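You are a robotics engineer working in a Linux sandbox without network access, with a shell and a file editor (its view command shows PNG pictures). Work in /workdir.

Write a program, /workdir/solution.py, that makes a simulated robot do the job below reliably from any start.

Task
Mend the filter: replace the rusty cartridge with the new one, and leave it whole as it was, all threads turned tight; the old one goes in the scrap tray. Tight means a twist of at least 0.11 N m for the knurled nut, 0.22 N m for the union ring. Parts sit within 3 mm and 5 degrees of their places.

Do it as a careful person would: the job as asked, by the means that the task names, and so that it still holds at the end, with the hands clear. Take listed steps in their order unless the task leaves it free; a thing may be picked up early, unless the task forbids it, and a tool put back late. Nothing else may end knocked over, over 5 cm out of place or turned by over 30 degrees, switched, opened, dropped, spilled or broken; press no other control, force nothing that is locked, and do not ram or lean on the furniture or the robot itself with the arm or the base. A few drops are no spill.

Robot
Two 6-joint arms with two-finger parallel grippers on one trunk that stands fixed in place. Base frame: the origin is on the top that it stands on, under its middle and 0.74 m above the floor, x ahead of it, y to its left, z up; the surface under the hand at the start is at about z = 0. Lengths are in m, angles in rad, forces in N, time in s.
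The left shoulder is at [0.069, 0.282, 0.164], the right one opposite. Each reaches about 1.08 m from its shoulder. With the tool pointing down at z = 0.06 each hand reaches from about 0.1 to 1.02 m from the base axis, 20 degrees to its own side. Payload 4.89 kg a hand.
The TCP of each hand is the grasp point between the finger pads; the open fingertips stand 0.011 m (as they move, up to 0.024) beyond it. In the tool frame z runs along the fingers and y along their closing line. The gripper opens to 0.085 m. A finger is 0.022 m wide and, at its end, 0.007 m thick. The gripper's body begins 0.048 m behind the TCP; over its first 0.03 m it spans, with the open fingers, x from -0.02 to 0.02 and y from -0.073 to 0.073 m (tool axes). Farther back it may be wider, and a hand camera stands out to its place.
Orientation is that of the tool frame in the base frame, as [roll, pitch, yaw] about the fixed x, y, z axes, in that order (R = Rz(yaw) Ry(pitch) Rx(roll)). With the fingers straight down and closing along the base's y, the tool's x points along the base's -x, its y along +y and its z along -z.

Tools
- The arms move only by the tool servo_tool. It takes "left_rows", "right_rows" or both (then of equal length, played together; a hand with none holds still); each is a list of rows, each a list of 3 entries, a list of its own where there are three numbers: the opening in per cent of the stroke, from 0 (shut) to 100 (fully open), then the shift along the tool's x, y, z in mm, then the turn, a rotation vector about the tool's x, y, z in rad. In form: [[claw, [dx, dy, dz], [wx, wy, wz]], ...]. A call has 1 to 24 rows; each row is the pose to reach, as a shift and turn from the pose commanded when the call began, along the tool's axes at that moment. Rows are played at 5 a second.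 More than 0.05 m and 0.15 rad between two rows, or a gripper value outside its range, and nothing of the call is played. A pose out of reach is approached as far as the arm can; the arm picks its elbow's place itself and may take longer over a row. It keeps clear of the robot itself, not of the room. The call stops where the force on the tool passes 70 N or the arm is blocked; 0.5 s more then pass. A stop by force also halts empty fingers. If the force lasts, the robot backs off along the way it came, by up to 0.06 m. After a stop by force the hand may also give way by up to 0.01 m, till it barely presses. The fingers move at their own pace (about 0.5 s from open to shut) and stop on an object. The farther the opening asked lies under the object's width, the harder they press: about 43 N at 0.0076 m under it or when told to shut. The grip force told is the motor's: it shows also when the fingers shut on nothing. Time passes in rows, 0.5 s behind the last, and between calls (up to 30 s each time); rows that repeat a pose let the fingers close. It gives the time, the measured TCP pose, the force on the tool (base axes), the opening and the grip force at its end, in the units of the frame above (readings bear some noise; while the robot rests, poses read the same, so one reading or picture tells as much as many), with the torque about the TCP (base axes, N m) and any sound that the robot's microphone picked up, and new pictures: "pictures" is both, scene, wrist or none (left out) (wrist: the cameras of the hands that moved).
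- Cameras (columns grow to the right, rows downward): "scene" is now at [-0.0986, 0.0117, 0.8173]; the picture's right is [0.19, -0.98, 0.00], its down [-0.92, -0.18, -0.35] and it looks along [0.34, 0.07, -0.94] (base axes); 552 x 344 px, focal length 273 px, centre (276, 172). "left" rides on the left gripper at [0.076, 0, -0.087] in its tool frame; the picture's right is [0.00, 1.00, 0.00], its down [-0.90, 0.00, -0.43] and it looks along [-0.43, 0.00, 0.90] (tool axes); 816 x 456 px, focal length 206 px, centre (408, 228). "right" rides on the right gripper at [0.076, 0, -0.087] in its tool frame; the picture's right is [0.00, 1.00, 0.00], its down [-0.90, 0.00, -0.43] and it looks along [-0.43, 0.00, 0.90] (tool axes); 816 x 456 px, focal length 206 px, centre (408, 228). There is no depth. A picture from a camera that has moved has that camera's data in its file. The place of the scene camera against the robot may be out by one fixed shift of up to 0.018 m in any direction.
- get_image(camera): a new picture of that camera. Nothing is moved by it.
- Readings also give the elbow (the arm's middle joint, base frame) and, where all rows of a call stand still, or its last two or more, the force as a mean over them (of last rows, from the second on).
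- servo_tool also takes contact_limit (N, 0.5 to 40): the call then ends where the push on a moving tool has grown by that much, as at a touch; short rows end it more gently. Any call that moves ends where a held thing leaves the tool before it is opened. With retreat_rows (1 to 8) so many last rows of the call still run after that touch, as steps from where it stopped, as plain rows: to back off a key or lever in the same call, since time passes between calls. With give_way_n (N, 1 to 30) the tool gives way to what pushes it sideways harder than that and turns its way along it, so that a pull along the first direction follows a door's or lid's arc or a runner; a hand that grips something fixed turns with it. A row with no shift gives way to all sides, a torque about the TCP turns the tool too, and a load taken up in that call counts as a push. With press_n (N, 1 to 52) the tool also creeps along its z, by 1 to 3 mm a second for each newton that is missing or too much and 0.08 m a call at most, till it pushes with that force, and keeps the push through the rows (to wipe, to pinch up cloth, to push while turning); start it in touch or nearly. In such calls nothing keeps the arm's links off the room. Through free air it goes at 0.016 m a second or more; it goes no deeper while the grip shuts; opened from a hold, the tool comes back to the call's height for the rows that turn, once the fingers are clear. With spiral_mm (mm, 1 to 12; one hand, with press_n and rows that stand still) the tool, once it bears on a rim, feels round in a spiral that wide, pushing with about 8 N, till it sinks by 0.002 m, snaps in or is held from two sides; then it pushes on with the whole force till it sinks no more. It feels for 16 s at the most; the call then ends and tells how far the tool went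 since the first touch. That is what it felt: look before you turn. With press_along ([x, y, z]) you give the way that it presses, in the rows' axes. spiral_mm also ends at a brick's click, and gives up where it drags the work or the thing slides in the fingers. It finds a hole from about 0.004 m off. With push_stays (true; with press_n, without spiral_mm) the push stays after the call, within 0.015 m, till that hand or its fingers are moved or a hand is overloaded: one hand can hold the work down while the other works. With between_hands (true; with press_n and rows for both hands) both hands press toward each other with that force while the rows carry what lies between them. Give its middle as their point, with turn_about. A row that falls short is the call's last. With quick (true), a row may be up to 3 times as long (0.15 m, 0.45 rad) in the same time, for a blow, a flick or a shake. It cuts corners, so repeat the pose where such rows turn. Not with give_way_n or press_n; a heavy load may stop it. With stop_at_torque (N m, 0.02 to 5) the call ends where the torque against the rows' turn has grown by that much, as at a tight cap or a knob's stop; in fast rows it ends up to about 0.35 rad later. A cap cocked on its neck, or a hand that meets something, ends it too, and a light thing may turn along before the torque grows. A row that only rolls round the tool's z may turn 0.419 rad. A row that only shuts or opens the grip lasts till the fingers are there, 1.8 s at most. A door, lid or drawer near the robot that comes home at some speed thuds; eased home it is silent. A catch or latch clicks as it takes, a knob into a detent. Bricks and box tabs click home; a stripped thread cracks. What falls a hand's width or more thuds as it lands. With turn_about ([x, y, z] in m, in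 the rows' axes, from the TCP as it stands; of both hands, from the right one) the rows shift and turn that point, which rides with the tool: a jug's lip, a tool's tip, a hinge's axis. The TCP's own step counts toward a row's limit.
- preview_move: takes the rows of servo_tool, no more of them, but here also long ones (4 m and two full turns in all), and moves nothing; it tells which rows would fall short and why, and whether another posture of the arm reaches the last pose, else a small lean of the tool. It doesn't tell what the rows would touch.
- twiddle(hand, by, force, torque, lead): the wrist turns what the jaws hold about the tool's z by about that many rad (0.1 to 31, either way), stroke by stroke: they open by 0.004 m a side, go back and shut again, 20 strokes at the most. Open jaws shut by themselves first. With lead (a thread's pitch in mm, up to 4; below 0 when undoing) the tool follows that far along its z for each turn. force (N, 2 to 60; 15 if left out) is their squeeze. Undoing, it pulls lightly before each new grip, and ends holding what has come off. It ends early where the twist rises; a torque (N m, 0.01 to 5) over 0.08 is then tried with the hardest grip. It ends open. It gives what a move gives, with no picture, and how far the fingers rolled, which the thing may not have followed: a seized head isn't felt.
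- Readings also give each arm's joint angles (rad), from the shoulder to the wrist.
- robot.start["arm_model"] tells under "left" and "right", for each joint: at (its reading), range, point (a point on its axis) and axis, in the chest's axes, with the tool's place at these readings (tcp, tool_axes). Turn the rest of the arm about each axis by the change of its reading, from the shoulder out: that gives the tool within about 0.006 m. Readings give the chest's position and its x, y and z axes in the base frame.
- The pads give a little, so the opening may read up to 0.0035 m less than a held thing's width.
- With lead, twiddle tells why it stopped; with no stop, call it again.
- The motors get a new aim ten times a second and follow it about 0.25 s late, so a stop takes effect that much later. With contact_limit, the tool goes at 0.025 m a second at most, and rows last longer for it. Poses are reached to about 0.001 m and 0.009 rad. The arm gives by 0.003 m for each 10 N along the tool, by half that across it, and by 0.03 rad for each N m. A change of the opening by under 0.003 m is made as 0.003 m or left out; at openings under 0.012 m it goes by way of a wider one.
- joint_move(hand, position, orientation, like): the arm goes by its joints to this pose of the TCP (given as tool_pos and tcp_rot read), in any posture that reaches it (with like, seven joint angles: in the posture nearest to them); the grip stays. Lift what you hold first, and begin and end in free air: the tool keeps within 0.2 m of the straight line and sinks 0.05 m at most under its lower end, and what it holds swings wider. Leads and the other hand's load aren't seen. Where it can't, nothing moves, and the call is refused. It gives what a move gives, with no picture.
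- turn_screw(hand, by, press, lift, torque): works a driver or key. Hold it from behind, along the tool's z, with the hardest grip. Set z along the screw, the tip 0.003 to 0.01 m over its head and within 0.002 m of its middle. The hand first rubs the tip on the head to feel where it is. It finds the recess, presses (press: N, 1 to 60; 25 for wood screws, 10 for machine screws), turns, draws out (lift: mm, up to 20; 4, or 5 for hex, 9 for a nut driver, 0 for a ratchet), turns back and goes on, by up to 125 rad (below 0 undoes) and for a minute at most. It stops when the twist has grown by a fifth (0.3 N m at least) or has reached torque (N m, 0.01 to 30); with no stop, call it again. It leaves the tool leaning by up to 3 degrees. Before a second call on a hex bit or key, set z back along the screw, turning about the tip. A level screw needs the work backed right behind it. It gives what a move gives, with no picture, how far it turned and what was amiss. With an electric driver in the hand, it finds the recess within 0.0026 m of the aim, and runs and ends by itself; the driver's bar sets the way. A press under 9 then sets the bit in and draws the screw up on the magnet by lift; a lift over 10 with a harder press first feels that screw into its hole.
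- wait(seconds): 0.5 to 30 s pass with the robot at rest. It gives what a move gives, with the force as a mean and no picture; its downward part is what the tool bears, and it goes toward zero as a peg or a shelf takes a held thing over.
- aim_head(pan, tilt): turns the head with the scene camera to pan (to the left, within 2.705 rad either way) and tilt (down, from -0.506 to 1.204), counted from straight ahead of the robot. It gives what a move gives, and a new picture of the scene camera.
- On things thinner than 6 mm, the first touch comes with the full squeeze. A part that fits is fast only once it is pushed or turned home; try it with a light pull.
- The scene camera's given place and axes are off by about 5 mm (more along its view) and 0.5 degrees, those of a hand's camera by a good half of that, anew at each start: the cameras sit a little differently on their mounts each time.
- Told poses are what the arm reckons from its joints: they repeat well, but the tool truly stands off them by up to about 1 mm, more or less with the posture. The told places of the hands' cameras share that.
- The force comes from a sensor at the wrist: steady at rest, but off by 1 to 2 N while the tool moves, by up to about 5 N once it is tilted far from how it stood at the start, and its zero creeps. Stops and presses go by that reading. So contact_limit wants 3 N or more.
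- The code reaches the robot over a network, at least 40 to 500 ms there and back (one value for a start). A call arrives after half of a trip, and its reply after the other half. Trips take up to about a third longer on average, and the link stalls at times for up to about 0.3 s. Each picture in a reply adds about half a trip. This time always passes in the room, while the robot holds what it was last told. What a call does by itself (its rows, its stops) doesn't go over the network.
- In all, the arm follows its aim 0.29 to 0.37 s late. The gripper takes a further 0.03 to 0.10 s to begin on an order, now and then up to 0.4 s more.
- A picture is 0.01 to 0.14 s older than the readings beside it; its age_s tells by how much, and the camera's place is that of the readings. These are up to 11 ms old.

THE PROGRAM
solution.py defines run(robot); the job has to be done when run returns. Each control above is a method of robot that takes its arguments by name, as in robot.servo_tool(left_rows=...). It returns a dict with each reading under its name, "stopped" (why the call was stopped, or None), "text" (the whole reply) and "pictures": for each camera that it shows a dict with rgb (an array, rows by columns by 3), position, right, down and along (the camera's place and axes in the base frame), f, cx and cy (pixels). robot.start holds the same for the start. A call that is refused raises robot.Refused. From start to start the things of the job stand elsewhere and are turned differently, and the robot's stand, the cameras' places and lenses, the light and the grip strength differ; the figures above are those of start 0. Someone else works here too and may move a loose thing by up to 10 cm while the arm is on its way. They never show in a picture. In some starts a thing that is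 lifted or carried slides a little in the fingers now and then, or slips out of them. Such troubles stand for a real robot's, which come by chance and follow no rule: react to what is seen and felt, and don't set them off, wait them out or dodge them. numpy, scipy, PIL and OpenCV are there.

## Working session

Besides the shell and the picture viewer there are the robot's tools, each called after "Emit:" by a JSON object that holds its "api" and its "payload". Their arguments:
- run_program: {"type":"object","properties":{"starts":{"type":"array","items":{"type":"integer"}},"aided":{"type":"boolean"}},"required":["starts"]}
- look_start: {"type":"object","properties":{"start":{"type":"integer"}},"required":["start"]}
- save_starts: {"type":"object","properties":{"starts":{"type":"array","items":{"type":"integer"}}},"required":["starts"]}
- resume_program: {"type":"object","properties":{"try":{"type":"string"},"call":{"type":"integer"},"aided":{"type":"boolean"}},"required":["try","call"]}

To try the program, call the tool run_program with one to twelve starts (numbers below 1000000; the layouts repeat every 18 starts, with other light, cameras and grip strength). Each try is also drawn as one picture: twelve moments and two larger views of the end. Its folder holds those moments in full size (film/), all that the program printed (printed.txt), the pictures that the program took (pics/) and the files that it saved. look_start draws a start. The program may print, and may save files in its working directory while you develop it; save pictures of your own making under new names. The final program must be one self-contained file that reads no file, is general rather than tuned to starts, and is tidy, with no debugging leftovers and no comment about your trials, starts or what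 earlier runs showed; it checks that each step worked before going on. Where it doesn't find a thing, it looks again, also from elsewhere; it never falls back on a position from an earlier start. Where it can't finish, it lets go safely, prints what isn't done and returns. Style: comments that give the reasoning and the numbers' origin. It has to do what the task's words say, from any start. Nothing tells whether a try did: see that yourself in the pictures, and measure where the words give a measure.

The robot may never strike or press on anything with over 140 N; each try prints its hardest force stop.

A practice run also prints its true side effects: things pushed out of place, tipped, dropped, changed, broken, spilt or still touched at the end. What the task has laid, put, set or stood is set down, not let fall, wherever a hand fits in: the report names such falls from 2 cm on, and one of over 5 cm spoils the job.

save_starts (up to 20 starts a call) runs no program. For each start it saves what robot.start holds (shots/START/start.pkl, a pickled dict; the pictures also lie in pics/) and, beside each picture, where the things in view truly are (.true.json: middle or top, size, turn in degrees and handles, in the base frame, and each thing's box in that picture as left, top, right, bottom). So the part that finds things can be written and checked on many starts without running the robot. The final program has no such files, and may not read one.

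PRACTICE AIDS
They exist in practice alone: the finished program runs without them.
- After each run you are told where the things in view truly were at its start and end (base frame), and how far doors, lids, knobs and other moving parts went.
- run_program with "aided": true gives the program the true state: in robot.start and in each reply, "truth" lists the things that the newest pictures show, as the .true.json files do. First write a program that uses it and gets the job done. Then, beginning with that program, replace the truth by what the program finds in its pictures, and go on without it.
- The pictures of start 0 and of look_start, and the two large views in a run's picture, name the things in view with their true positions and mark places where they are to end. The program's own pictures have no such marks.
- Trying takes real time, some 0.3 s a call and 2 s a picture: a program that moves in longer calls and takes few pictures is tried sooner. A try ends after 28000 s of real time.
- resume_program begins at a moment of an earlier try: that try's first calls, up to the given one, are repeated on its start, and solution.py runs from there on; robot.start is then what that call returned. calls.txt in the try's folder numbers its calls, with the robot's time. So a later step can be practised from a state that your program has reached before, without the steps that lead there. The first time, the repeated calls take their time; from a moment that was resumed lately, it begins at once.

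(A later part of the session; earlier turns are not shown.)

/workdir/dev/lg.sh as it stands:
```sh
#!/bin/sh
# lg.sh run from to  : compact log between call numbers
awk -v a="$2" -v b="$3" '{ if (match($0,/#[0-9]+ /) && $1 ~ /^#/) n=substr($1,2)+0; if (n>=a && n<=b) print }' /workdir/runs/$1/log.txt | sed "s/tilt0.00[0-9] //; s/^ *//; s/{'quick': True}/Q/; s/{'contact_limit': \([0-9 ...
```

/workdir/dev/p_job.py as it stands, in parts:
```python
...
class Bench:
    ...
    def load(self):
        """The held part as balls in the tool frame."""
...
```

```bash
cd /workdir && dev/lg.sh 015_start4 205 222; dev/lg.sh 015_start15 78 116
```

```text
#205 t379.4 r11 Q p[189.6 101.1 260.5] yaw1.644 w29.6/29 F[0.1 0.8 0.3] Tz0.020 
slide(new cartridge, 0.0004)
#206 picture 20
slide -> -0.0003 
#207 t380.5 r1  p[189.5 100.1 248.7] yaw1.644 w29.6/30 F[0.2 0.5 0.9] Tz0.050 
#208 t381.5 r1  p[189.6 101.0 248.8] yaw1.644 w29.6/30 F[0.2 0.4 0.5] Tz0.040 
#209 t387.0 r24 CL8 p[190.1 101.0 154.7] yaw1.644 w29.6/30 F[-0.1 0.5 -0.1] Tz0.050 
#210 t388.6 r4 CL8 p[189.9 101.1 145.3] yaw1.644 w29.6/29 F[-0.4 0.2 1.6] Tz0.040 STOP4 changed by as much as was asked; the comma
put_on -> -0.0003 
#211 t389.9 r2  p[189.9 101.1 145.3] yaw1.644 w43.5/0 F[-0.1 0.2 1.1] Tz0.040 
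#212 t391.5 r4  p[189.8 100.8 249.8] yaw1.653 w43.5/0 F[0.2 0.6 -0.1] Tz0.010 
#213 t392.4 r1  p[189.8 100.8 249.7] yaw1.644 w43.5/0 F[0.2 0.7 0.1] Tz0.000 
#214 t394.0 r1 Q p[189.9 100.8 240.6] yaw1.573 w60.4/0 F[0.0 0.4 0.4] Tz0.040 
#215 picture 21
on_filter(new cartridge, view21) -> True 
>> Done: fit the new cartridge.
install(end disc)
put_on(end disc)
fetch(end disc)
#216 t397.9 r14 Q p[450.7 -139.8 84.8] yaw1.486 w55.7/0 F[0.3 0.3 1.2] Tz0.030 
#217 picture 22
seek blue 1.00 [450.2 -140.7 4.5]
locate(end disc, view22, [450.2 -139.9 0.0], 0.0000) -> True 
= end disc [450.3 -140.4 4.5]  err [-0.7 0.6 -0.5] (truth#217 tilt 0)
#218 t401.2 r4 CL5 p[450.4 -140.1 25.5] yaw1.484 w55.7/0 F[-0.3 0.7 0.2] Tz0.030 
#219 picture 23
seek blue 1.00 [348.5 -125.4 4.5]
locate(end disc, view23, [450.3 -140.4 0.0], 0.0000) -> True 
= end disc [348.7 -125.2 4.5]  err [-3.3 2.8 -0.5] (truth#219 tilt 0)
#220 t402.6 r2  p[450.1 -140.2 85.5] yaw1.484 w55.7/0 F[0.0 0.4 -0.1] Tz0.010 
#221 t404.8 r7 Q p[348.6 -125.2 85.7] yaw-2.968 w55.7/0 F[-0.7 0.7 1.1] Tz0.020 
#222 picture 24
seek blue 1.00 [352.0 -126.9 4.5]
locate(end disc, view24, [348.7 -125.2 0.0], 0.0000) -> True 
= end disc [352.0 -127.1 4.5]  err [-0.0 0.9 -0.5] (truth#222 tilt 0)
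#78 t159.7 r10  p[198.1 146.7 77.5] yaw2.715 tilt0.874 w58.9/29 F[-3.4 -0.1 3.7] Tz0.110 
undone 2.92 twist 0.320
is_fast()
#79 t161.2 r4  p[198.1 146.7 77.6] yaw2.715 tilt0.873 w58.9/28 F[-2.0 0.5 -7.1] Tz0.120 
#80 t162.2 r1  p[198.1 146.7 77.5] yaw2.716 tilt0.874 w58.9/28 F[-4.4 -2.6 3.0] Tz0.150 
is_fast -> False 
#81 t163.9 r2  p[198.1 146.7 77.5] yaw2.715 tilt0.873 w84.8/0 F[-0.4 1.4 -0.7] Tz0.100 
#82 t165.2 r3  p[217.9 138.9 139.5] yaw2.714 tilt0.866 w84.8/0 F[1.0 1.1 -0.3] Tz0.110 
#83 t166.7 r4  p[217.6 138.4 249.4] yaw2.713 tilt0.866 w84.8/0 F[0.8 2.0 0.0] Tz0.200 
#84 t168.9 r7  p[218.4 139.2 250.3] yaw2.716 w84.8/0 F[0.9 -0.2 0.4] Tz0.000 
lift_off(bowl)
#85 t170.7 r5 Q p[191.2 151.3 227.9] yaw1.500 w65.9/0 F[0.2 0.4 0.1] Tz0.010 
#86 t174.1 r4 CL5 p[191.0 150.6 159.3] yaw1.494 w65.9/0 F[1.1 -0.4 -0.3] Tz0.010 
#87 t175.4 r2  p[190.9 150.6 160.3] yaw1.494 w43.5/27 F[1.4 -0.6 -0.3] Tz0.000 
#88 t176.9 r4 CL12 p[190.9 150.5 165.5] yaw1.494 w43.5/26 F[0.7 0.3 -1.4] Tz0.000 STOP4 changed by as much as was asked; the comma
#89 t178.2 r2  p[190.9 150.5 165.4] yaw1.494 w66.7/0 F[0.4 0.4 -0.5] Tz0.000 
!! Setback the bowl is still fast
>> Setback: the bowl is still fast.
recover()
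#90 t179.6 r2  p[190.9 150.5 165.4] yaw1.494 w80.7/0 F[0.8 0.3 -0.4] Tz0.000 
#91 t180.9 r3  p[190.9 150.2 249.5] yaw1.494 w80.7/0 F[1.0 -0.1 -0.7] Tz0.000 
#92 t181.8 r1  p[190.4 150.8 249.6] yaw1.503 w80.7/0 F[0.4 0.5 -0.2] Tz0.000 
find((new cartridge))
#93 t183.4 r1 Q p[190.4 151.2 240.9] yaw1.574 w60.8/0 F[1.3 -0.8 -0.8] Tz-0.010 
#94 picture 7
seek white 0.74 [76.0 140.0 37.5]
locate(new cartridge, view7) -> True cpu1.8
= new cartridge [77.5 139.4 37.5]  err [-0.5 1.4 -0.5] (truth#94 tilt 0)
remove(bowl)
undo(union ring)
approach(union ring, 1.4907)
#95 t186.5 r1 Q p[188.9 121.1 253.8] yaw1.489 w85.3/0 F[0.2 0.2 0.0] Tz0.000 
#96 t188.6 r7  p[188.0 120.9 253.9] yaw1.488 tilt0.873 w85.3/0 F[-1.2 0.4 -4.3] Tz-0.150 
#97 t194.2 r6 CL8 p[188.5 120.8 134.4] yaw1.490 tilt0.873 w85.3/0 F[-1.5 1.3 -4.4] Tz-0.180 
#98 t197.3 r4 CL8 p[189.9 141.8 77.2] yaw1.490 tilt0.873 w85.3/0 F[-2.0 1.1 -3.9] Tz-0.240 
#99 t198.6 r2  p[190.4 141.0 77.3] yaw1.490 tilt0.873 w73.2/0 F[-1.9 0.6 -4.1] Tz-0.230 
#100 t199.7 r2  p[190.4 141.0 77.3] yaw1.490 tilt0.873 w73.2/0 F[-2.0 0.6 -4.0] Tz-0.230 
#101 t201.0 r2  p[189.5 140.7 77.8] yaw1.490 tilt0.874 w58.9/27 F[-4.5 1.0 -3.1] Tz-0.190 
#102 t203.8 r10  p[198.9 146.4 78.0] yaw2.715 tilt0.878 w58.9/27 F[-4.0 -0.8 4.9] Tz0.050 
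undone 3.19 twist 0.276
is_fast()
#103 t205.3 r4  p[198.9 146.3 79.9] yaw2.714 tilt0.876 w58.9/27 F[0.9 0.8 -0.9] Tz0.050 
#104 t206.2 r1  p[199.1 146.7 78.0] yaw2.717 tilt0.876 w58.9/28 F[-3.7 0.1 4.8] Tz0.200 
is_fast -> False 
#105 t208.0 r2  p[199.0 146.6 77.9] yaw2.715 tilt0.876 w85.3/0 F[0.3 1.8 0.1] Tz0.190 
#106 t209.3 r3  p[217.8 138.6 140.4] yaw2.718 tilt0.873 w85.3/0 F[1.3 1.1 0.0] Tz0.140 
#107 t210.8 r4  p[218.0 138.3 249.1] yaw2.720 tilt0.871 w85.3/0 F[0.3 0.6 -0.2] Tz0.030 
#108 t212.9 r7  p[217.8 139.1 250.1] yaw2.713 w85.3/0 F[1.3 0.0 -0.6] Tz-0.010 
lift_off(bowl)
#109 t214.7 r5 Q p[190.7 151.2 228.3] yaw1.498 w65.9/0 F[0.7 -0.5 -0.2] Tz0.000 
#110 t218.2 r4 CL5 p[191.0 150.8 159.6] yaw1.499 w65.9/0 F[1.1 -0.1 -0.4] Tz0.000 
#111 t219.3 r2  p[191.0 150.7 159.9] yaw1.499 w43.5/26 F[0.3 -0.1 1.0] Tz0.000 
#112 t220.8 r4 CL12 p[190.6 150.6 175.5] yaw1.499 w43.5/26 F[0.5 -0.3 -1.6] Tz-0.010 
#113 t222.7 r6  p[190.8 150.6 290.8] yaw1.499 w43.5/26 F[1.1 -0.1 -0.9] Tz-0.010 
set_aside(bowl)
free_spot(bowl) -> [390.0 360.0 0.0] 
#114 t225.7 r16 Q p[382.0 351.4 299.2] yaw1.578 w43.5/26 F[0.1 -0.1 -0.5] Tz0.010 
!! Setback the hand fell short of its goal
>> Setback: the hand fell short of its goal.
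recover()
REFUSED servo_tool row 1 steps farther than a row can; nothing moved {'right_rows': [[39.99999999999999, [-8.439644958165417, -8.0
>> Giving up: row 1 steps farther than a row can; nothing moved. Not done: take off the bowl; take off the knurled nut; take off t
let_go()
set_aside(bowl)
free_spot(bowl) -> [390.0 360.0 0.0] 
REFUSED servo_tool row 1 steps farther than a row can; nothing moved {'right_rows': [[39.99999999999999, [-8.421669627851685, -8.0
>> The hand could not be taken clear: row 1 steps farther than a row can; nothing moved.
```

```bash
cd /workdir && dev/lg.sh 015_start4 222 236; cat > dev/rep.py <<'E'
import pickle,sys
def replies(run):
    f=open(f'/workdir/runs/{run}/replies.pkl','rb'); out=[]
    while True:
        try: out.append(pickle.load(f))
        except EOFError: return out
if __name__=='__main__':
    R=replies(sys.argv[1])
    for n in sys.argv[2:]: print(R[int(n)]['text'][:900]); print('stopped=',R[int(n)]['stopped'])
E
python dev/rep.py 015_start15 114;  dev/lg.sh 015_start7 250 275
```

```text
#222 picture 24
seek blue 1.00 [352.0 -126.9 4.5]
locate(end disc, view24, [348.7 -125.2 0.0], 0.0000) -> True 
= end disc [352.0 -127.1 4.5]  err [-0.0 0.9 -0.5] (truth#222 tilt 0)
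#223 t408.4 r4 CL5 p[351.6 -126.9 28.8] yaw-2.969 w55.7/0 F[0.5 0.3 1.1] Tz0.030 STOP4 changed by as much as was asked; the comman
#224 picture 25
seek blue 0.94 [351.5 -127.1 4.5]
locate(end disc, view25, [352.0 -127.1 0.0], 0.0000) -> True 
= end disc [351.7 -127.1 4.5]  err [-0.3 0.9 -0.5] (truth#224 tilt 0)
#225 t409.8 r2  p[352.0 -127.2 89.1] yaw-2.969 w55.7/0 F[-0.5 0.5 -0.3] Tz0.000 
#226 t410.7 r1 Q p[352.1 -127.3 85.2] yaw3.116 w55.7/0 F[0.5 0.1 0.1] Tz0.030 
#227 picture 26
seek blue 1.00 [351.7 -127.1 4.5]
locate(end disc, view26, [351.7 -127.1 0.0], 0.0000) -> True 
= end disc [351.9 -127.0 4.5]  err [-0.1 1.0 -0.5] (truth#227 tilt 0)
#228 t414.3 r4 CL5 p[351.9 -126.9 27.6] yaw3.118 w55.7/0 F[0.0 0.6 1.3] Tz0.030 STOP4 changed by as much as was asked; the command
#229 picture 27
seek blue 0.98 [351.9 -127.6 4.5]
locate(end disc, view27, [351.9 -127.0 0.0], 0.0000) -> True 
= end disc [351.3 -127.0 4.5]  err [-0.7 1.0 -0.5] (truth#229 tilt 0)
#230 t415.7 r2  p[351.6 -127.1 87.8] yaw3.118 w55.7/0 F[0.1 0.7 0.3] Tz0.010 
#231 t416.7 r1 Q p[351.7 -127.1 85.2] yaw3.118 w55.7/0 F[-0.7 0.4 0.1] Tz0.010 
#232 picture 28
seek blue 1.00 [352.1 -127.0 4.5]
locate(end disc, view28, [351.3 -127.0 0.0], 0.0000) -> True 
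= end disc [352.1 -127.2 4.5]  err [0.1 0.8 -0.5] (truth#232 tilt 0)
#233 t420.3 r4 CL5 p[351.9 -126.9 27.7] yaw3.126 w55.7/0 F[-0.2 1.3 1.3] Tz0.040 STOP4 changed by as much as was asked; the comman
#234 picture 29
seek blue 0.96 [351.0 -127.2 4.5]
locate(end disc, view29, [352.1 -127.2 0.0], 0.0000) -> True 
= end disc [351.3 -127.1 4.5]  err [-0.7 0.9 -0.5] (truth#234 tilt 0)
#235 t421.7 r2  p[351.8 -127.1 87.9] yaw3.126 w55.7/0 F[-0.6 0.6 0.1] Tz0.010 
#236 t422.7 r1 Q p[351.7 -126.9 85.5] yaw3.118 w55.7/0 F[-0.7 0.8 0.1] Tz0.030 
time: 225.7
left_tool_pos: [0.3149, 0.7068, 0.659]
left_tcp_rot: [-3.142, 0.002, -1.948]
left_contact_force: [-0.8, -0.1, -0.3]
left_ft_torque: [0.02, -0.11, 0.01]
left_grip_width: 0.0853
left_grip_force: 0.0
left_joint angles: [-1.201, 0.054, 0.0, 0.595, 0.649, 1.571, -0.007]
left_elbow: [0.0749, 0.4391, 0.5881]
right_tool_pos: [0.382, 0.3514, 0.2992]
right_tcp_rot: [-3.14, 0.002, -1.564]
right_contact_force: [0.1, -0.1, -0.5]
right_ft_torque: [0.01, 0.0, 0.01]
right_grip_width: 0.0435
right_grip_force: 26.2
right_joint angles: [1.014, 1.063, 0.0, 0.058, 1.124, 1.571, -0.564]
right_elbow: [0.25, -0.1009, 0.3712]
right hand out of reach, approached as far as the arm can: row 10 (row 10: joint 3 at its end (1 is at the shoulder); short by 0.011 m and 0.0 rad)
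right joints allow a turn about the tool's z of: [3.491, -2.443]
chest position: [0.0001, 0.0001, 0.1639]
chest axes: [[1.0, 0.0, 0
stopped= None
#250 t446.6 r1  p[89.2 151.0 250.0] yaw1.667 w47.3/0 F[0.5 -0.3 -0.9] Tz-0.020 
#251 t448.1 r1 Q p[89.7 149.7 240.5] yaw1.575 w60.1/0 F[-0.2 -0.3 -0.9] Tz0.010 
#252 picture 26
on_filter(end disc, view26) -> True 
>> Done: fit the end disc.
install(knurled nut)
put_on(knurled nut)
fetch(knurled nut)
#253 t451.3 r11 Q p[270.5 -178.3 86.5] yaw1.566 w43.9/0 F[-0.2 0.4 -0.2] Tz-0.030 
#254 picture 27
seek warm 1.00 [270.8 -179.1 6.0]
locate(knurled nut, view27, [270.8 -178.2 0.0], 0.0000) -> True 
= knurled nut [271.0 -179.2 6.0]  err [0.0 -0.2 0.0] (truth#254 tilt 0)
#255 t454.6 r4 CL5 p[271.3 -179.2 26.8] yaw1.566 w43.9/0 F[0.0 0.1 -0.7] Tz-0.030 
#256 picture 28
seek warm 1.00 [270.5 -178.7 6.0]
locate(knurled nut, view28, [271.0 -179.2 0.0], 0.0000) -> True 
= knurled nut [270.8 -178.4 6.0]  err [-0.2 0.6 0.0] (truth#256 tilt 0)
#257 t455.6 r1  p[271.2 -179.3 26.8] yaw1.566 w43.9/0 F[-0.1 0.1 -0.6] Tz-0.030 
#258 t457.2 r2  p[271.2 -179.4 26.1] yaw1.566 w22.9/30 F[0.2 0.2 0.8] Tz-0.020 
slide(knurled nut)
#259 picture 29
slide -> -0.0016 
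#260 t458.2 r1  p[270.6 -179.3 55.4] yaw1.566 w12.5/0 F[-0.2 0.1 -0.4] Tz-0.050 
!! Setback the knurled nut has slipped from the fingers
>> Setback: the knurled nut has slipped from the fingers.
recover()
#261 t459.5 r2  p[271.5 -179.2 56.3] yaw1.566 w26.0/0 F[-0.5 0.1 -0.6] Tz-0.020 
#262 t461.7 r7  p[270.2 -179.8 250.3] yaw1.566 w26.5/0 F[-0.1 -0.4 -0.6] Tz-0.030 
#263 t462.6 r1  p[270.4 -179.7 250.1] yaw1.566 w26.5/0 F[-0.1 -0.3 -0.8] Tz-0.030 
find((bowl,rusty cartridge,knurled nut))
#264 t465.3 r10 Q p[90.5 150.3 239.3] yaw1.566 w60.3/0 F[0.0 -0.2 -0.5] Tz-0.020 
#265 picture 30
on_filter(knurled nut, view30) -> False 
seek blue 0.66 [210.0 138.0 9.0]
locate(bowl, view30) -> True 
= bowl [211.4 139.1 9.0]  err [1.4 0.1 0.0] (truth#265 tilt 0)
seek warm 0.30 [145.0 -18.0 37.5]
locate(rusty cartridge, view30) -> False 
seek warm 0.37 [121.0 176.0 6.0]
locate(knurled nut, view30) -> False 
#266 t469.3 r11 Q p[239.4 -80.3 339.4] yaw-0.005 w60.3/0 F[-0.3 0.0 -0.7] Tz-0.010 
#267 picture 31
seek warm 0.72 [153.0 -39.0 37.5]
seek warm 0.71 [153.0 -39.0 41.5]
locate(rusty cartridge, view31, [153.0 -39.0 37.5], 0.0040) -> True 
= rusty cartridge [151.8 -37.0 41.5]  err [-0.2 -0.0 -0.5] (truth#267 tilt 0)
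locate(rusty cartridge, view31) -> True cpu1.0
= rusty cartridge [151.8 -37.0 41.5]  err [-0.2 -0.0 -0.5] (truth#267 tilt 0)
seek warm 1.00 [264.0 -182.0 6.0]
locate(knurled nut, view31) -> True 
= knurled nut [263.4 -180.6 6.0]  err [0.4 -1.6 0.0] (truth#267 tilt 0)
install(knurled nut)
put_on(knurled nut)
fetch(knurled nut)
#268 t472.6 r7 Q p[264.4 -180.2 85.8] yaw1.566 w43.9/0 F[-0.1 0.2 -0.5] Tz0.010 
#269 picture 32
seek warm 1.00 [263.4 -178.9 6.0]
locate(knurled nut, view32, [263.4 -180.6 0.0], 0.0000) -> True 
= knurled nut [263.0 -179.3 6.0]  err [0.0 -0.3 0.0] (truth#269 tilt 0)
#270 t475.9 r4 CL5 p[263.9 -178.7 26.1] yaw1.573 w44.5/0 F[-0.1 -0.4 -0.3] Tz0.000 
#271 picture 33
seek warm 1.00 [262.5 -179.3 6.0]
locate(knurled nut, view33, [263.0 -179.3 0.0], 0.0000) -> True 
= knurled nut [262.5 -179.1 6.0]  err [-0.5 -0.1 0.0] (truth#271 tilt 0)
#272 t477.1 r1  p[263.2 -180.2 25.5] yaw1.573 w44.5/0 F[0.2 0.0 -0.1] Tz-0.010 
#273 t478.0 r1  p[263.2 -180.2 25.4] yaw1.564 w44.5/0 F[0.0 0.1 -0.3] Tz-0.010 
#274 t478.9 r1  p[263.0 -179.3 26.5] yaw1.564 w44.5/0 F[-0.1 -0.1 -0.5] Tz-0.030 
#275 t479.8 r1  p[262.4 -180.6 26.3] yaw1.573 w44.5/0 F[-0.4 0.4 -0.1] Tz-0.010 
```

```bash
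cd /workdir && for s in 0 1 7 9 10 16; do echo "== $s"; grep -n "slide ->\|put_on ->\|do_up ->\|spiral" runs/015_start$s/log.txt | sed 's/  */ /g' | cut -c1-60 | tr '\n' ';' | sed 's/[0-9]*: //g'; echo; done; dev/lg.sh 015_start7 283 336
```

```text
== 0
slide -> -0.0003 ;slide -> -0.0006 ;put_on -> -0.0006 ;slide -> -0.0009 ;slide -> 0.0010 ;#224 t447.6 r2 {'press_n'6, 'spiral_mm'3} p[189.3 1;put_on -> 0.0010 ;slide -> 0.0004 ;slide -> -0.0008 ;#247 t483.0 r2 {'press_n'6, 'spiral_mm'3} p[189.8 1;put_on -> -0.0008 ;do_up -> True ;slide -> -0.0112 ;slide -> 0.0002 ;put_on -> 0.0002 ;do_up -> True ;
== 1
slide -> -0.0007 ;slide -> 0.0008 ;put_on -> 0.0008 ;slide -> -0.0003 ;slide -> 0.0006 ;put_on -> 0.0006 ;slide -> 0.0012 ;slide -> -0.0009 ;put_on -> -0.0009 ;do_up -> True ;slide -> -0.0089 ;slide -> -0.0057 ;#300 t550.0 r2 {'press_n'6, 'spiral_mm'3} p[189.8 1;#302 t568.4 r2 {'press_n'6, 'spiral_mm'4} p[190.1 1;do_up -> True ;
== 7
slide -> 0.0009 ;slide -> 0.0001 ;put_on -> 0.0001 ;slide -> 0.0004 ;slide -> 0.0007 ;#246 t441.9 r2 {'press_n'6, 'spiral_mm'3} p[89.4 15;put_on -> 0.0007 ;slide -> -0.0016 ;slide -> -0.0016 ;slide -> 0.0005 ;put_on -> 0.0005 ;do_up -> True ;slide -> -0.0078 ;slide -> -0.0037 ;#350 t634.6 r2 {'press_n'6, 'spiral_mm'3} p[89.3 15;#352 t653.1 r2 {'press_n'6, 'spiral_mm'4} p[88.5 14;do_up -> True ;
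== 9
slide -> -0.0005 ;slide -> 0.0011 ;put_on -> 0.0011 ;slide -> -0.0013 ;slide -> -0.0002 ;put_on -> -0.0002 ;slide -> 0.0008 ;slide -> -0.0017 ;put_on -> -0.0017 ;do_up -> True ;slide -> -0.0103 ;slide -> -0.0016 ;put_on -> -0.0016 ;do_up -> True ;
== 10
slide -> -0.0002 ;slide -> 0.0004 ;put_on -> 0.0004 ;slide -> -0.0010 ;slide -> -0.0000 ;put_on -> -0.0000 ;slide -> -0.0020 ;slide -> -0.0003 ;put_on -> -0.0003 ;do_up -> True ;slide -> -0.0152 ;slide -> 0.0011 ;put_on -> 0.0011 ;do_up -> True ;
== 16
slide -> -0.0005 ;slide -> -0.0001 ;put_on -> -0.0001 ;slide -> -0.0005 ;slide -> -0.0001 ;put_on -> -0.0001 ;slide -> 0.0014 ;slide -> -0.0029 ;put_on -> -0.0029 ;do_up -> True ;slide -> -0.0077 ;slide -> -0.0018 ;put_on -> -0.0018 ;do_up -> True ;
#283 t488.7 r1  p[90.3 150.6 201.8] yaw-2.156 w22.1/29 F[0.3 -0.2 -0.9] Tz0.030 
#284 t489.6 r1  p[90.0 150.5 201.4] yaw-2.149 w22.1/30 F[0.2 0.2 -0.8] Tz-0.020 
#285 t491.8 r8 CL4 p[90.1 150.5 186.6] yaw-2.149 w22.1/29 F[-0.3 0.0 -0.2] Tz0.020 STOP8 changed by as much as was asked; the comm
put_on -> 0.0005 
do_up(knurled nut, knurled nut)
#286 t495.4 r14 ST0.132 p[89.9 150.4 185.6] yaw-1.564 w22.1/29 F[-0.2 -0.3 0.2] Tz0.010 
undone 6.00 twist 0.030
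#287 t499.4 r15  p[89.9 150.6 186.0] yaw-2.149 w36.4/0 F[-0.1 -0.3 0.1] Tz-0.010 
#288 t500.5 r2  p[90.0 150.6 186.0] yaw-2.151 w36.4/0 F[-0.1 -0.3 -0.1] Tz0.000 
#289 t501.6 r2  p[89.9 149.9 186.0] yaw-2.149 w22.4/28 F[-1.6 1.9 -0.3] Tz-0.010 
#290 t505.1 r14 ST0.132 p[89.9 150.0 185.1] yaw-1.569 w22.4/29 F[-0.4 0.0 2.3] Tz0.010 
undone 5.09 twist 0.010
is_fast()
#291 t506.6 r4  p[89.8 150.0 185.1] yaw-1.566 w22.4/28 F[0.1 1.1 -5.6] Tz-0.010 
#292 t507.6 r1  p[89.8 150.1 185.1] yaw-1.566 w22.4/28 F[-0.2 -0.7 1.8] Tz-0.010 
is_fast -> True 
#293 t511.5 r15  p[90.1 150.2 185.1] yaw-2.149 w36.4/0 F[-0.8 -0.2 -0.4] Tz-0.040 
#294 t512.6 r2  p[90.1 150.3 185.2] yaw-2.150 w36.4/0 F[-0.9 -0.1 -0.4] Tz-0.030 
#295 t513.9 r2  p[90.1 150.4 185.4] yaw-2.150 w22.9/29 F[-0.9 -0.2 0.2] Tz-0.010 
#296 t517.5 r14 ST0.132 p[90.0 150.3 184.5] yaw-1.564 w22.9/29 F[-0.4 0.3 -0.3] Tz-0.010 
undone 4.19 twist 0.020
#297 t521.5 r15  p[90.0 150.4 184.1] yaw-2.152 w36.9/0 F[0.0 0.1 -0.6] Tz-0.030 
#298 t522.6 r2  p[90.0 150.4 184.1] yaw-2.154 w36.9/0 F[-0.1 -0.1 -0.5] Tz-0.020 
#299 t523.7 r2  p[90.2 150.1 184.1] yaw-2.146 w22.9/28 F[0.1 1.2 -0.5] Tz0.020 
#300 t527.2 r14 ST0.132 p[90.0 150.3 183.0] yaw-1.564 w22.9/29 F[-0.3 0.1 0.2] Tz0.030 
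undone 3.28 twist 0.050
#301 t531.1 r15  p[89.9 150.3 183.2] yaw-2.151 w36.9/0 F[-0.3 0.0 -0.6] Tz-0.030 
#302 t532.2 r2  p[90.0 150.3 183.1] yaw-2.152 w36.9/0 F[-0.2 0.0 -0.7] Tz-0.020 
#303 t534.0 r2  p[90.2 150.1 184.4] yaw-2.152 w22.9/29 F[0.6 -0.8 -0.5] Tz-0.010 
#304 t537.6 r14 ST0.132 p[90.3 150.0 183.3] yaw-1.562 w22.9/29 F[-0.1 -0.3 -0.6] Tz0.000 
undone 2.37 twist 0.020
#305 t541.6 r15  p[90.2 149.9 182.9] yaw-2.149 w36.9/0 F[0.0 -0.5 -0.4] Tz-0.010 
#306 t542.8 r2  p[89.8 150.2 182.9] yaw-2.149 w36.9/0 F[-0.3 -0.2 -0.4] Tz-0.020 
#307 t544.1 r2  p[89.9 150.1 183.1] yaw-2.149 w22.9/28 F[0.1 -0.5 0.5] Tz-0.020 
#308 t549.6 r24 ST0.132 p[90.0 150.2 182.7] yaw1.493 w22.9/28 F[-0.5 0.0 -0.1] Tz0.010 
undone 1.46 twist 0.030
#309 t552.1 r8  p[90.0 150.2 182.4] yaw-2.152 w36.9/0 F[-0.5 -0.4 -0.2] Tz0.000 
#310 t553.2 r2  p[90.0 150.2 182.4] yaw-2.154 w36.9/0 F[-0.5 -0.3 -0.2] Tz0.000 
#311 t554.4 r2  p[89.9 150.2 182.5] yaw-2.145 w22.9/28 F[-0.6 0.0 0.4] Tz-0.040 
#312 t559.9 r24 ST0.132 p[89.9 149.9 181.8] yaw1.496 w22.9/29 F[0.5 -4.2 3.1] Tz0.010 
undone 1.04 twist 0.011
#313 t562.8 r8  p[89.9 150.9 181.4] yaw-2.149 w36.9/0 F[0.2 0.4 -0.3] Tz0.000 
#314 t563.9 r2  p[89.9 150.9 181.5] yaw-2.151 w36.9/0 F[0.2 0.7 -0.2] Tz-0.010 
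#315 t565.0 r2  p[90.3 150.3 181.7] yaw-2.151 w22.9/28 F[0.9 2.9 -0.4] Tz-0.010 
#316 t570.6 r24 ST0.132 p[89.8 149.6 181.5] yaw1.498 w22.9/29 F[-0.4 -0.1 -0.4] Tz0.000 
undone 0.62 twist 0.010
#317 t573.1 r8  p[89.8 149.6 181.1] yaw-2.149 w36.9/0 F[0.1 0.0 -0.2] Tz0.000 
#318 t574.2 r2  p[90.6 150.7 180.8] yaw-2.151 w36.9/0 F[-0.3 -0.2 -0.7] Tz-0.010 
#319 t575.5 r2  p[90.6 150.7 180.9] yaw-2.151 w22.9/28 F[2.5 1.3 -0.4] Tz0.000 
#320 t579.0 r24 ST0.132 p[90.7 149.6 180.7] yaw2.795 w22.9/29 F[0.0 0.1 -0.3] Tz-0.140 STOP13 the torque grew by the amount asked;
undone 0.20 twist -0.130
torque_up(knurled nut, 4.1327)
#321 t580.9 r5  p[90.3 150.6 180.5] yaw-2.140 tilt0.010 w36.9/0 F[-0.1 0.4 -0.9] Tz-0.020 
#322 t582.0 r2  p[90.5 150.3 181.6] yaw-2.151 w36.9/0 F[-0.3 0.0 -0.2] Tz-0.030 
#323 t583.3 r2  p[90.3 150.0 181.6] yaw-2.151 w22.4/27 F[3.1 0.2 -0.3] Tz-0.030 
#324 t584.3 r1  p[90.3 150.0 181.6] yaw-2.198 w22.4/27 F[0.8 -0.5 2.1] Tz0.120 
undone -0.01 twist 0.150
#325 t585.2 r1  p[90.2 149.9 181.6] yaw-2.259 w22.1/27 F[0.2 -0.2 0.1] Tz0.160 
undone -0.01 twist 0.190
#326 t586.1 r1  p[90.2 149.9 181.6] yaw-2.320 w22.4/27 F[-0.1 -0.2 -0.2] Tz0.170 
undone -0.01 twist 0.200
torque_up -> True 
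do_up -> True 
#327 t587.5 r2  p[90.2 149.9 181.5] yaw-2.330 w36.4/0 F[-0.1 -0.3 -0.3] Tz-0.020 
#328 t588.8 r3  p[90.2 150.3 250.1] yaw-2.330 w36.4/0 F[-0.2 0.2 -0.6] Tz-0.030 
#329 t589.7 r1  p[90.3 150.4 250.0] yaw-2.330 w36.4/0 F[0.1 -0.1 -0.9] Tz-0.020 
#330 t592.0 r8 Q p[89.5 150.2 240.0] yaw1.575 w60.3/0 F[-0.1 -0.5 -0.4] Tz0.000 
#331 picture 36
on_filter(knurled nut, view36) -> True 
>> Done: fit the knurled nut.
install(bowl)
put_on(bowl)
fetch(bowl)
#332 t594.1 r6 Q p[210.8 139.8 153.7] yaw1.644 w66.3/0 F[-0.2 -0.7 -0.4] Tz0.000 
#333 picture 37
seek blue 0.65 [210.4 138.1 9.0]
locate(bowl, view37, [211.4 139.1 0.0], 0.0000) -> True 
= bowl [209.6 139.2 9.0]  err [-0.4 0.2 0.0] (truth#333 tilt 0)
#334 t597.4 r4 CL5 p[209.1 139.4 93.3] yaw1.644 w66.3/0 F[-0.2 -0.6 -0.2] Tz-0.010 
#335 picture 38
seek blue 0.65 [210.5 138.4 9.0]
locate(bowl, view38, [209.6 139.2 0.0], 0.0000) -> True 
= bowl [209.8 138.9 9.0]  err [-0.2 -0.1 0.0] (truth#335 tilt 0)
#336 t598.5 r1  p[209.9 140.1 93.4] yaw1.644 w66.3/0 F[-0.2 -0.4 -0.7] Tz-0.010 
```

```bash
cd /workdir && for s in 0 1 4 7 9 10 15 16; do grep "= axis" runs/015_start$s/log.txt | sed 's/^ *//'; done; dev/lg.sh 015_start0 211 226 | grep -v "^seek\|^locate"; dev/lg.sh 015_start0 238 251 | grep -v "^seek\|^locate"
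```

```text
= axis [190.5 149.8 0.0] mount [1.9 -0.4 -8.8 0.1 -0.7 -0.7] err [0.5 -0.2]
= axis [190.4 149.8 0.0] mount [1.3 -1.2 -12.6 -1.9 3.3 1.2] err [0.4 -0.2]
= axis [189.8 149.4 0.0] mount [0.3 1.9 2.5 -4.5 0.7 0.3] err [-0.2 -0.6]
= axis [189.8 149.5 0.0] mount [0.4 2.4 -0.1 1.1 0.9 0.4] err [-0.2 -0.5]
= axis [188.7 100.3 0.0] mount [2.1 2.8 7.4 -6.2 2.8 0.8] err [-1.3 0.3]
= axis [189.7 100.7 0.0] mount [2.7 4.2 5.6 -0.5 2.0 0.4] err [-0.3 0.7]
= axis [90.0 150.3 0.0] mount [1.6 1.2 -4.1 -6.3 1.6 0.3] err [-0.0 0.3]
= axis [90.0 150.4 0.0] mount [1.6 1.2 -5.5 -5.2 1.1 0.1] err [-0.0 0.4]
= axis [189.2 149.7 0.0] mount [-0.2 1.4 -9.6 -1.4 -0.9 -0.4] err [-0.8 -0.3]
= axis [189.2 149.7 0.0] mount [-0.2 1.4 -13.0 -0.3 -0.8 -0.3] err [-0.8 -0.3]
= axis [190.2 149.7 0.0] mount [-1.4 -1.8 2.0 -1.9 -1.6 -0.5] err [0.2 -0.3]
= axis [190.2 149.6 0.0] mount [-1.5 -1.8 0.3 -0.3 -1.4 -0.4] err [0.2 -0.4]
= axis [190.9 150.7 0.0] mount [-2.5 2.2 -0.8 1.0 -0.8 0.1] err [0.9 0.7]
= axis [140.4 148.9 0.0] mount [0.6 -0.3 -3.0 -5.5 1.0 0.3] err [0.4 -1.1]
= axis [140.3 148.9 0.0] mount [0.4 -0.4 -4.8 -4.5 1.8 0.7] err [0.3 -1.1]
#211 t426.5 r1  p[89.9 140.2 24.9] yaw0.899 w55.1/0 F[0.7 -0.9 0.0] Tz0.020 
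#212 t427.6 r1  p[90.7 140.5 25.9] yaw0.892 w55.1/0 F[0.2 -0.6 -0.2] Tz0.010 
#213 t429.0 r2  p[90.5 140.5 25.8] yaw0.890 w33.1/39 F[0.0 -0.9 0.4] Tz0.010 
slide(end disc)
#214 picture 24
slide -> -0.0009 
#215 t430.6 r1  p[90.7 140.1 55.0] yaw0.890 w33.1/39 F[-0.1 -0.9 -0.6] Tz0.010 
#216 t433.2 r8 Q p[191.0 149.3 212.6] yaw1.491 w33.1/39 F[0.0 -0.7 -0.3] Tz0.050 
slide(end disc, -0.0009)
#217 picture 25
slide -> 0.0010 
#218 t434.9 r1  p[190.7 149.3 201.2] yaw1.500 w33.1/39 F[0.3 -0.8 0.4] Tz0.030 
#219 t436.0 r1  p[190.6 150.5 201.0] yaw1.498 w33.1/39 F[0.5 -0.5 0.0] Tz0.020 
#220 t437.2 r1  p[190.5 150.5 201.1] yaw1.500 w33.1/39 F[0.2 -0.7 0.1] Tz0.040 
#221 t438.3 r1  p[189.8 149.6 202.1] yaw1.500 w33.1/39 F[-0.1 -0.5 0.0] Tz0.030 
#222 t439.4 r1  p[189.9 149.6 201.1] yaw1.489 w33.1/39 F[-0.1 -0.9 0.0] Tz0.020 
#223 t442.0 r9 CL4 p[190.5 149.8 176.6] yaw1.491 w33.1/38 F[0.0 -1.2 -0.2] Tz-0.010 STOP9 changed by as much as was asked; the com
#224 t447.6 r2 {'press_n': 6, 'spiral_mm': 3} p[189.3 149.5 171.9] yaw1.487 w33.1/39 F[-0.9 -1.2 5.1] Tz0.010 STOP2 it sank and be
#225 t448.9 r2 CL4 p[189.3 149.6 171.9] yaw1.487 w33.1/39 F[0.0 -0.6 0.5] Tz0.000 STOP2 changed by as much as was asked; the comma
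put_on -> 0.0010 
#226 t450.5 r2  p[189.3 149.6 171.9] yaw1.487 w47.1/0 F[0.1 -0.7 -0.2] Tz0.000 
#238 t466.4 r1  p[149.4 20.3 56.7] yaw-3.125 w22.4/39 F[-0.4 -1.2 -0.6] Tz0.020 
#239 t469.1 r9 Q p[190.1 149.8 212.8] yaw-2.320 w22.4/39 F[-0.1 -1.2 -0.1] Tz0.030 
slide(knurled nut, 0.0004)
#240 picture 30
slide -> -0.0008 
#241 t470.8 r1  p[190.2 149.4 200.4] yaw-2.313 w22.4/39 F[0.0 -0.9 0.2] Tz0.040 
#242 t471.9 r1  p[190.2 149.4 200.4] yaw-2.313 w22.4/38 F[0.2 -1.1 0.0] Tz0.030 
#243 t473.1 r1  p[190.0 150.2 200.0] yaw-2.320 w22.4/39 F[0.1 -1.0 -0.1] Tz0.020 
#244 t474.2 r1  p[190.0 150.2 200.0] yaw-2.322 w22.4/39 F[0.3 -0.9 -0.7] Tz0.030 
#245 t475.4 r1  p[190.0 150.2 200.0] yaw-2.322 w22.4/39 F[0.6 -0.9 -0.5] Tz0.020 
#246 t477.5 r8 CL4 p[190.6 150.0 190.2] yaw-2.315 w22.4/39 F[-1.4 -0.5 -0.8] Tz0.000 STOP7 changed by as much as was asked; the co
#247 t483.0 r2 {'press_n': 6, 'spiral_mm': 3} p[189.8 149.8 187.2] yaw-2.316 tilt0.010 w22.4/39 F[-1.1 -1.0 4.9] Tz0.000 STOP2 it 
#248 t484.3 r3 CL4 p[189.8 149.8 187.2] yaw-2.316 tilt0.010 w22.4/39 F[0.4 -0.8 0.6] Tz0.010 STOP3 changed by as much as was asked
put_on -> -0.0008 
do_up(knurled nut, knurled nut)
#249 t488.9 r14 ST0.132 p[189.9 149.9 186.1] yaw-1.732 w22.4/39 F[-3.8 -2.4 6.3] Tz0.030 
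undone 6.00 twist 0.012
#250 t493.4 r15  p[190.4 150.1 186.1] yaw-2.318 w36.5/0 F[-0.3 -0.8 0.3] Tz0.030 
#251 t494.8 r2  p[190.3 150.0 186.1] yaw-2.320 w36.5/0 F[-0.2 -0.8 0.2] Tz0.030 
```

```bash
cd /workdir && for s in 0 1 7 9 10 16; do echo "== $s"; awk '/torque_up\(/{printf "%s:", substr($1,11,5); on=1} on&&/undone/{if(!u){printf "u%s ",$2;u=1}; printf "%s ", $4} /torque_up ->/{print $3; on=0;u=0}' runs/015_start$s/log.txt; done
```

```text
== 0
knurl:u0.02 0.150 0.160 0.250 0.230 True
union:u-0.01 0.391 0.477 True
== 1
knurl:u-0.00 0.121 0.151 0.200 0.240 True
union:u-0.03 0.386 0.255 0.883 True
== 7
knurl:u-0.01 0.150 0.190 0.200 True
union:u2.82 0.033 0.076 0.027 0.060 0.098 0.079 0.132 0.105 0.154 0.102 0.158 0.079 False
union:u2.65 0.095 0.123 0.146 0.157 0.109 0.088 0.126 0.162 0.098 0.178 0.165 0.146 False
union:u2.48 -0.048 0.084 0.082 0.059 0.001 0.059 0.024 0.081 0.079 0.084 0.039 0.095 False
union:u2.30 0.103 0.060 0.067 0.130 0.112 0.052 0.093 0.115 0.120 0.117 0.119 0.127 False
union:u2.12 -0.021 -0.020 -0.045 -0.006 0.006 0.024 0.025 0.022 0.176 0.062 0.079 0.010 False
union:u1.95 0.063 0.028 0.123 0.004 0.068 0.100 0.132 0.129 0.090 0.083 0.162 0.231 False
union:u1.77 0.019 0.076 0.092 0.083 0.061 0.146 0.109 0.163 0.183 0.142 0.157 0.187 False
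union:u1.60 -0.004 0.055 0.056 0.091 0.050 0.089 0.157 0.080 0.148 0.116 0.143 0.164 False
union:u1.42 -0.011 0.065 0.052 0.073 0.121 0.143 0.129 0.121 0.137 0.131 0.088 0.158 False
union:u1.25 -0.012 -0.029 0.045 0.011 0.048 0.035 0.016 0.076 0.064 -0.001 0.088 0.135 False
union:u1.07 0.014 -0.013 0.036 0.045 0.023 0.083 0.034 0.020 0.008 0.074 0.021 0.085 False
union:u0.89 0.166 0.281 0.300 0.438 0.452 True
== 9
knurl:u0.03 0.120 0.190 0.180 0.250 True
union:u-0.06 0.450 0.443 True
== 10
knurl:u0.01 0.140 0.169 0.179 0.230 0.269 True
union:u1.05 0.031 0.047 0.044 0.029 0.008 -0.055 -0.037 -0.056 -0.064 -0.052 -0.087 -0.081 False
union:u0.27 -0.001 0.005 -0.032 -0.032 -0.054 -0.060 -0.076 -0.043 -0.073 -0.098 -0.108 -0.102 False
union:u0.11 0.375 0.456 True
== 16
knurl:u-0.00 0.160 0.079 0.160 0.230 0.260 True
union:u2.80 0.093 0.116 0.056 0.049 0.103 0.149 0.084 0.150 0.125 0.130 0.169 0.120 False
union:u2.61 0.068 0.089 0.106 0.067 0.085 0.106 0.031 0.179 0.124 0.197 0.154 0.150 False
union:u2.22 -0.057 -0.110 -0.085 0.005 0.054 0.053 -0.000 0.019 0.153 0.057 0.040 -0.005 False
union:u2.03 0.004 0.045 -0.008 0.027 0.026 0.072 0.144 0.171 0.119 0.052 0.076 0.111 False
union:u1.83 0.022 0.142 0.043 0.067 0.079 0.109 0.083 0.134 0.005 0.135 0.205 0.168 False
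union:u1.64 0.004 -0.017 0.087 0.041 -0.021 -0.022 0.107 0.077 0.031 0.108 0.184 0.083 False
union:u1.45 0.015 0.063 0.131 0.166 0.152 0.088 0.121 0.223 0.125 0.192 0.116 0.049 False
union:u1.25 -0.027 -0.015 -0.055 0.013 0.114 0.077 0.032 -0.008 0.000 -0.028 0.073 0.076 False
union:u1.06 0.010 -0.054 -0.036 0.068 0.079 0.074 0.042 0.203 0.100 0.078 0.083 0.144 False
union:u0.87 0.085 0.111 -0.113 0.070 0.056 0.094 0.062 0.081 0.131 0.068 0.124 0.169 False
union:u0.69 0.278 0.399 0.478 True
```

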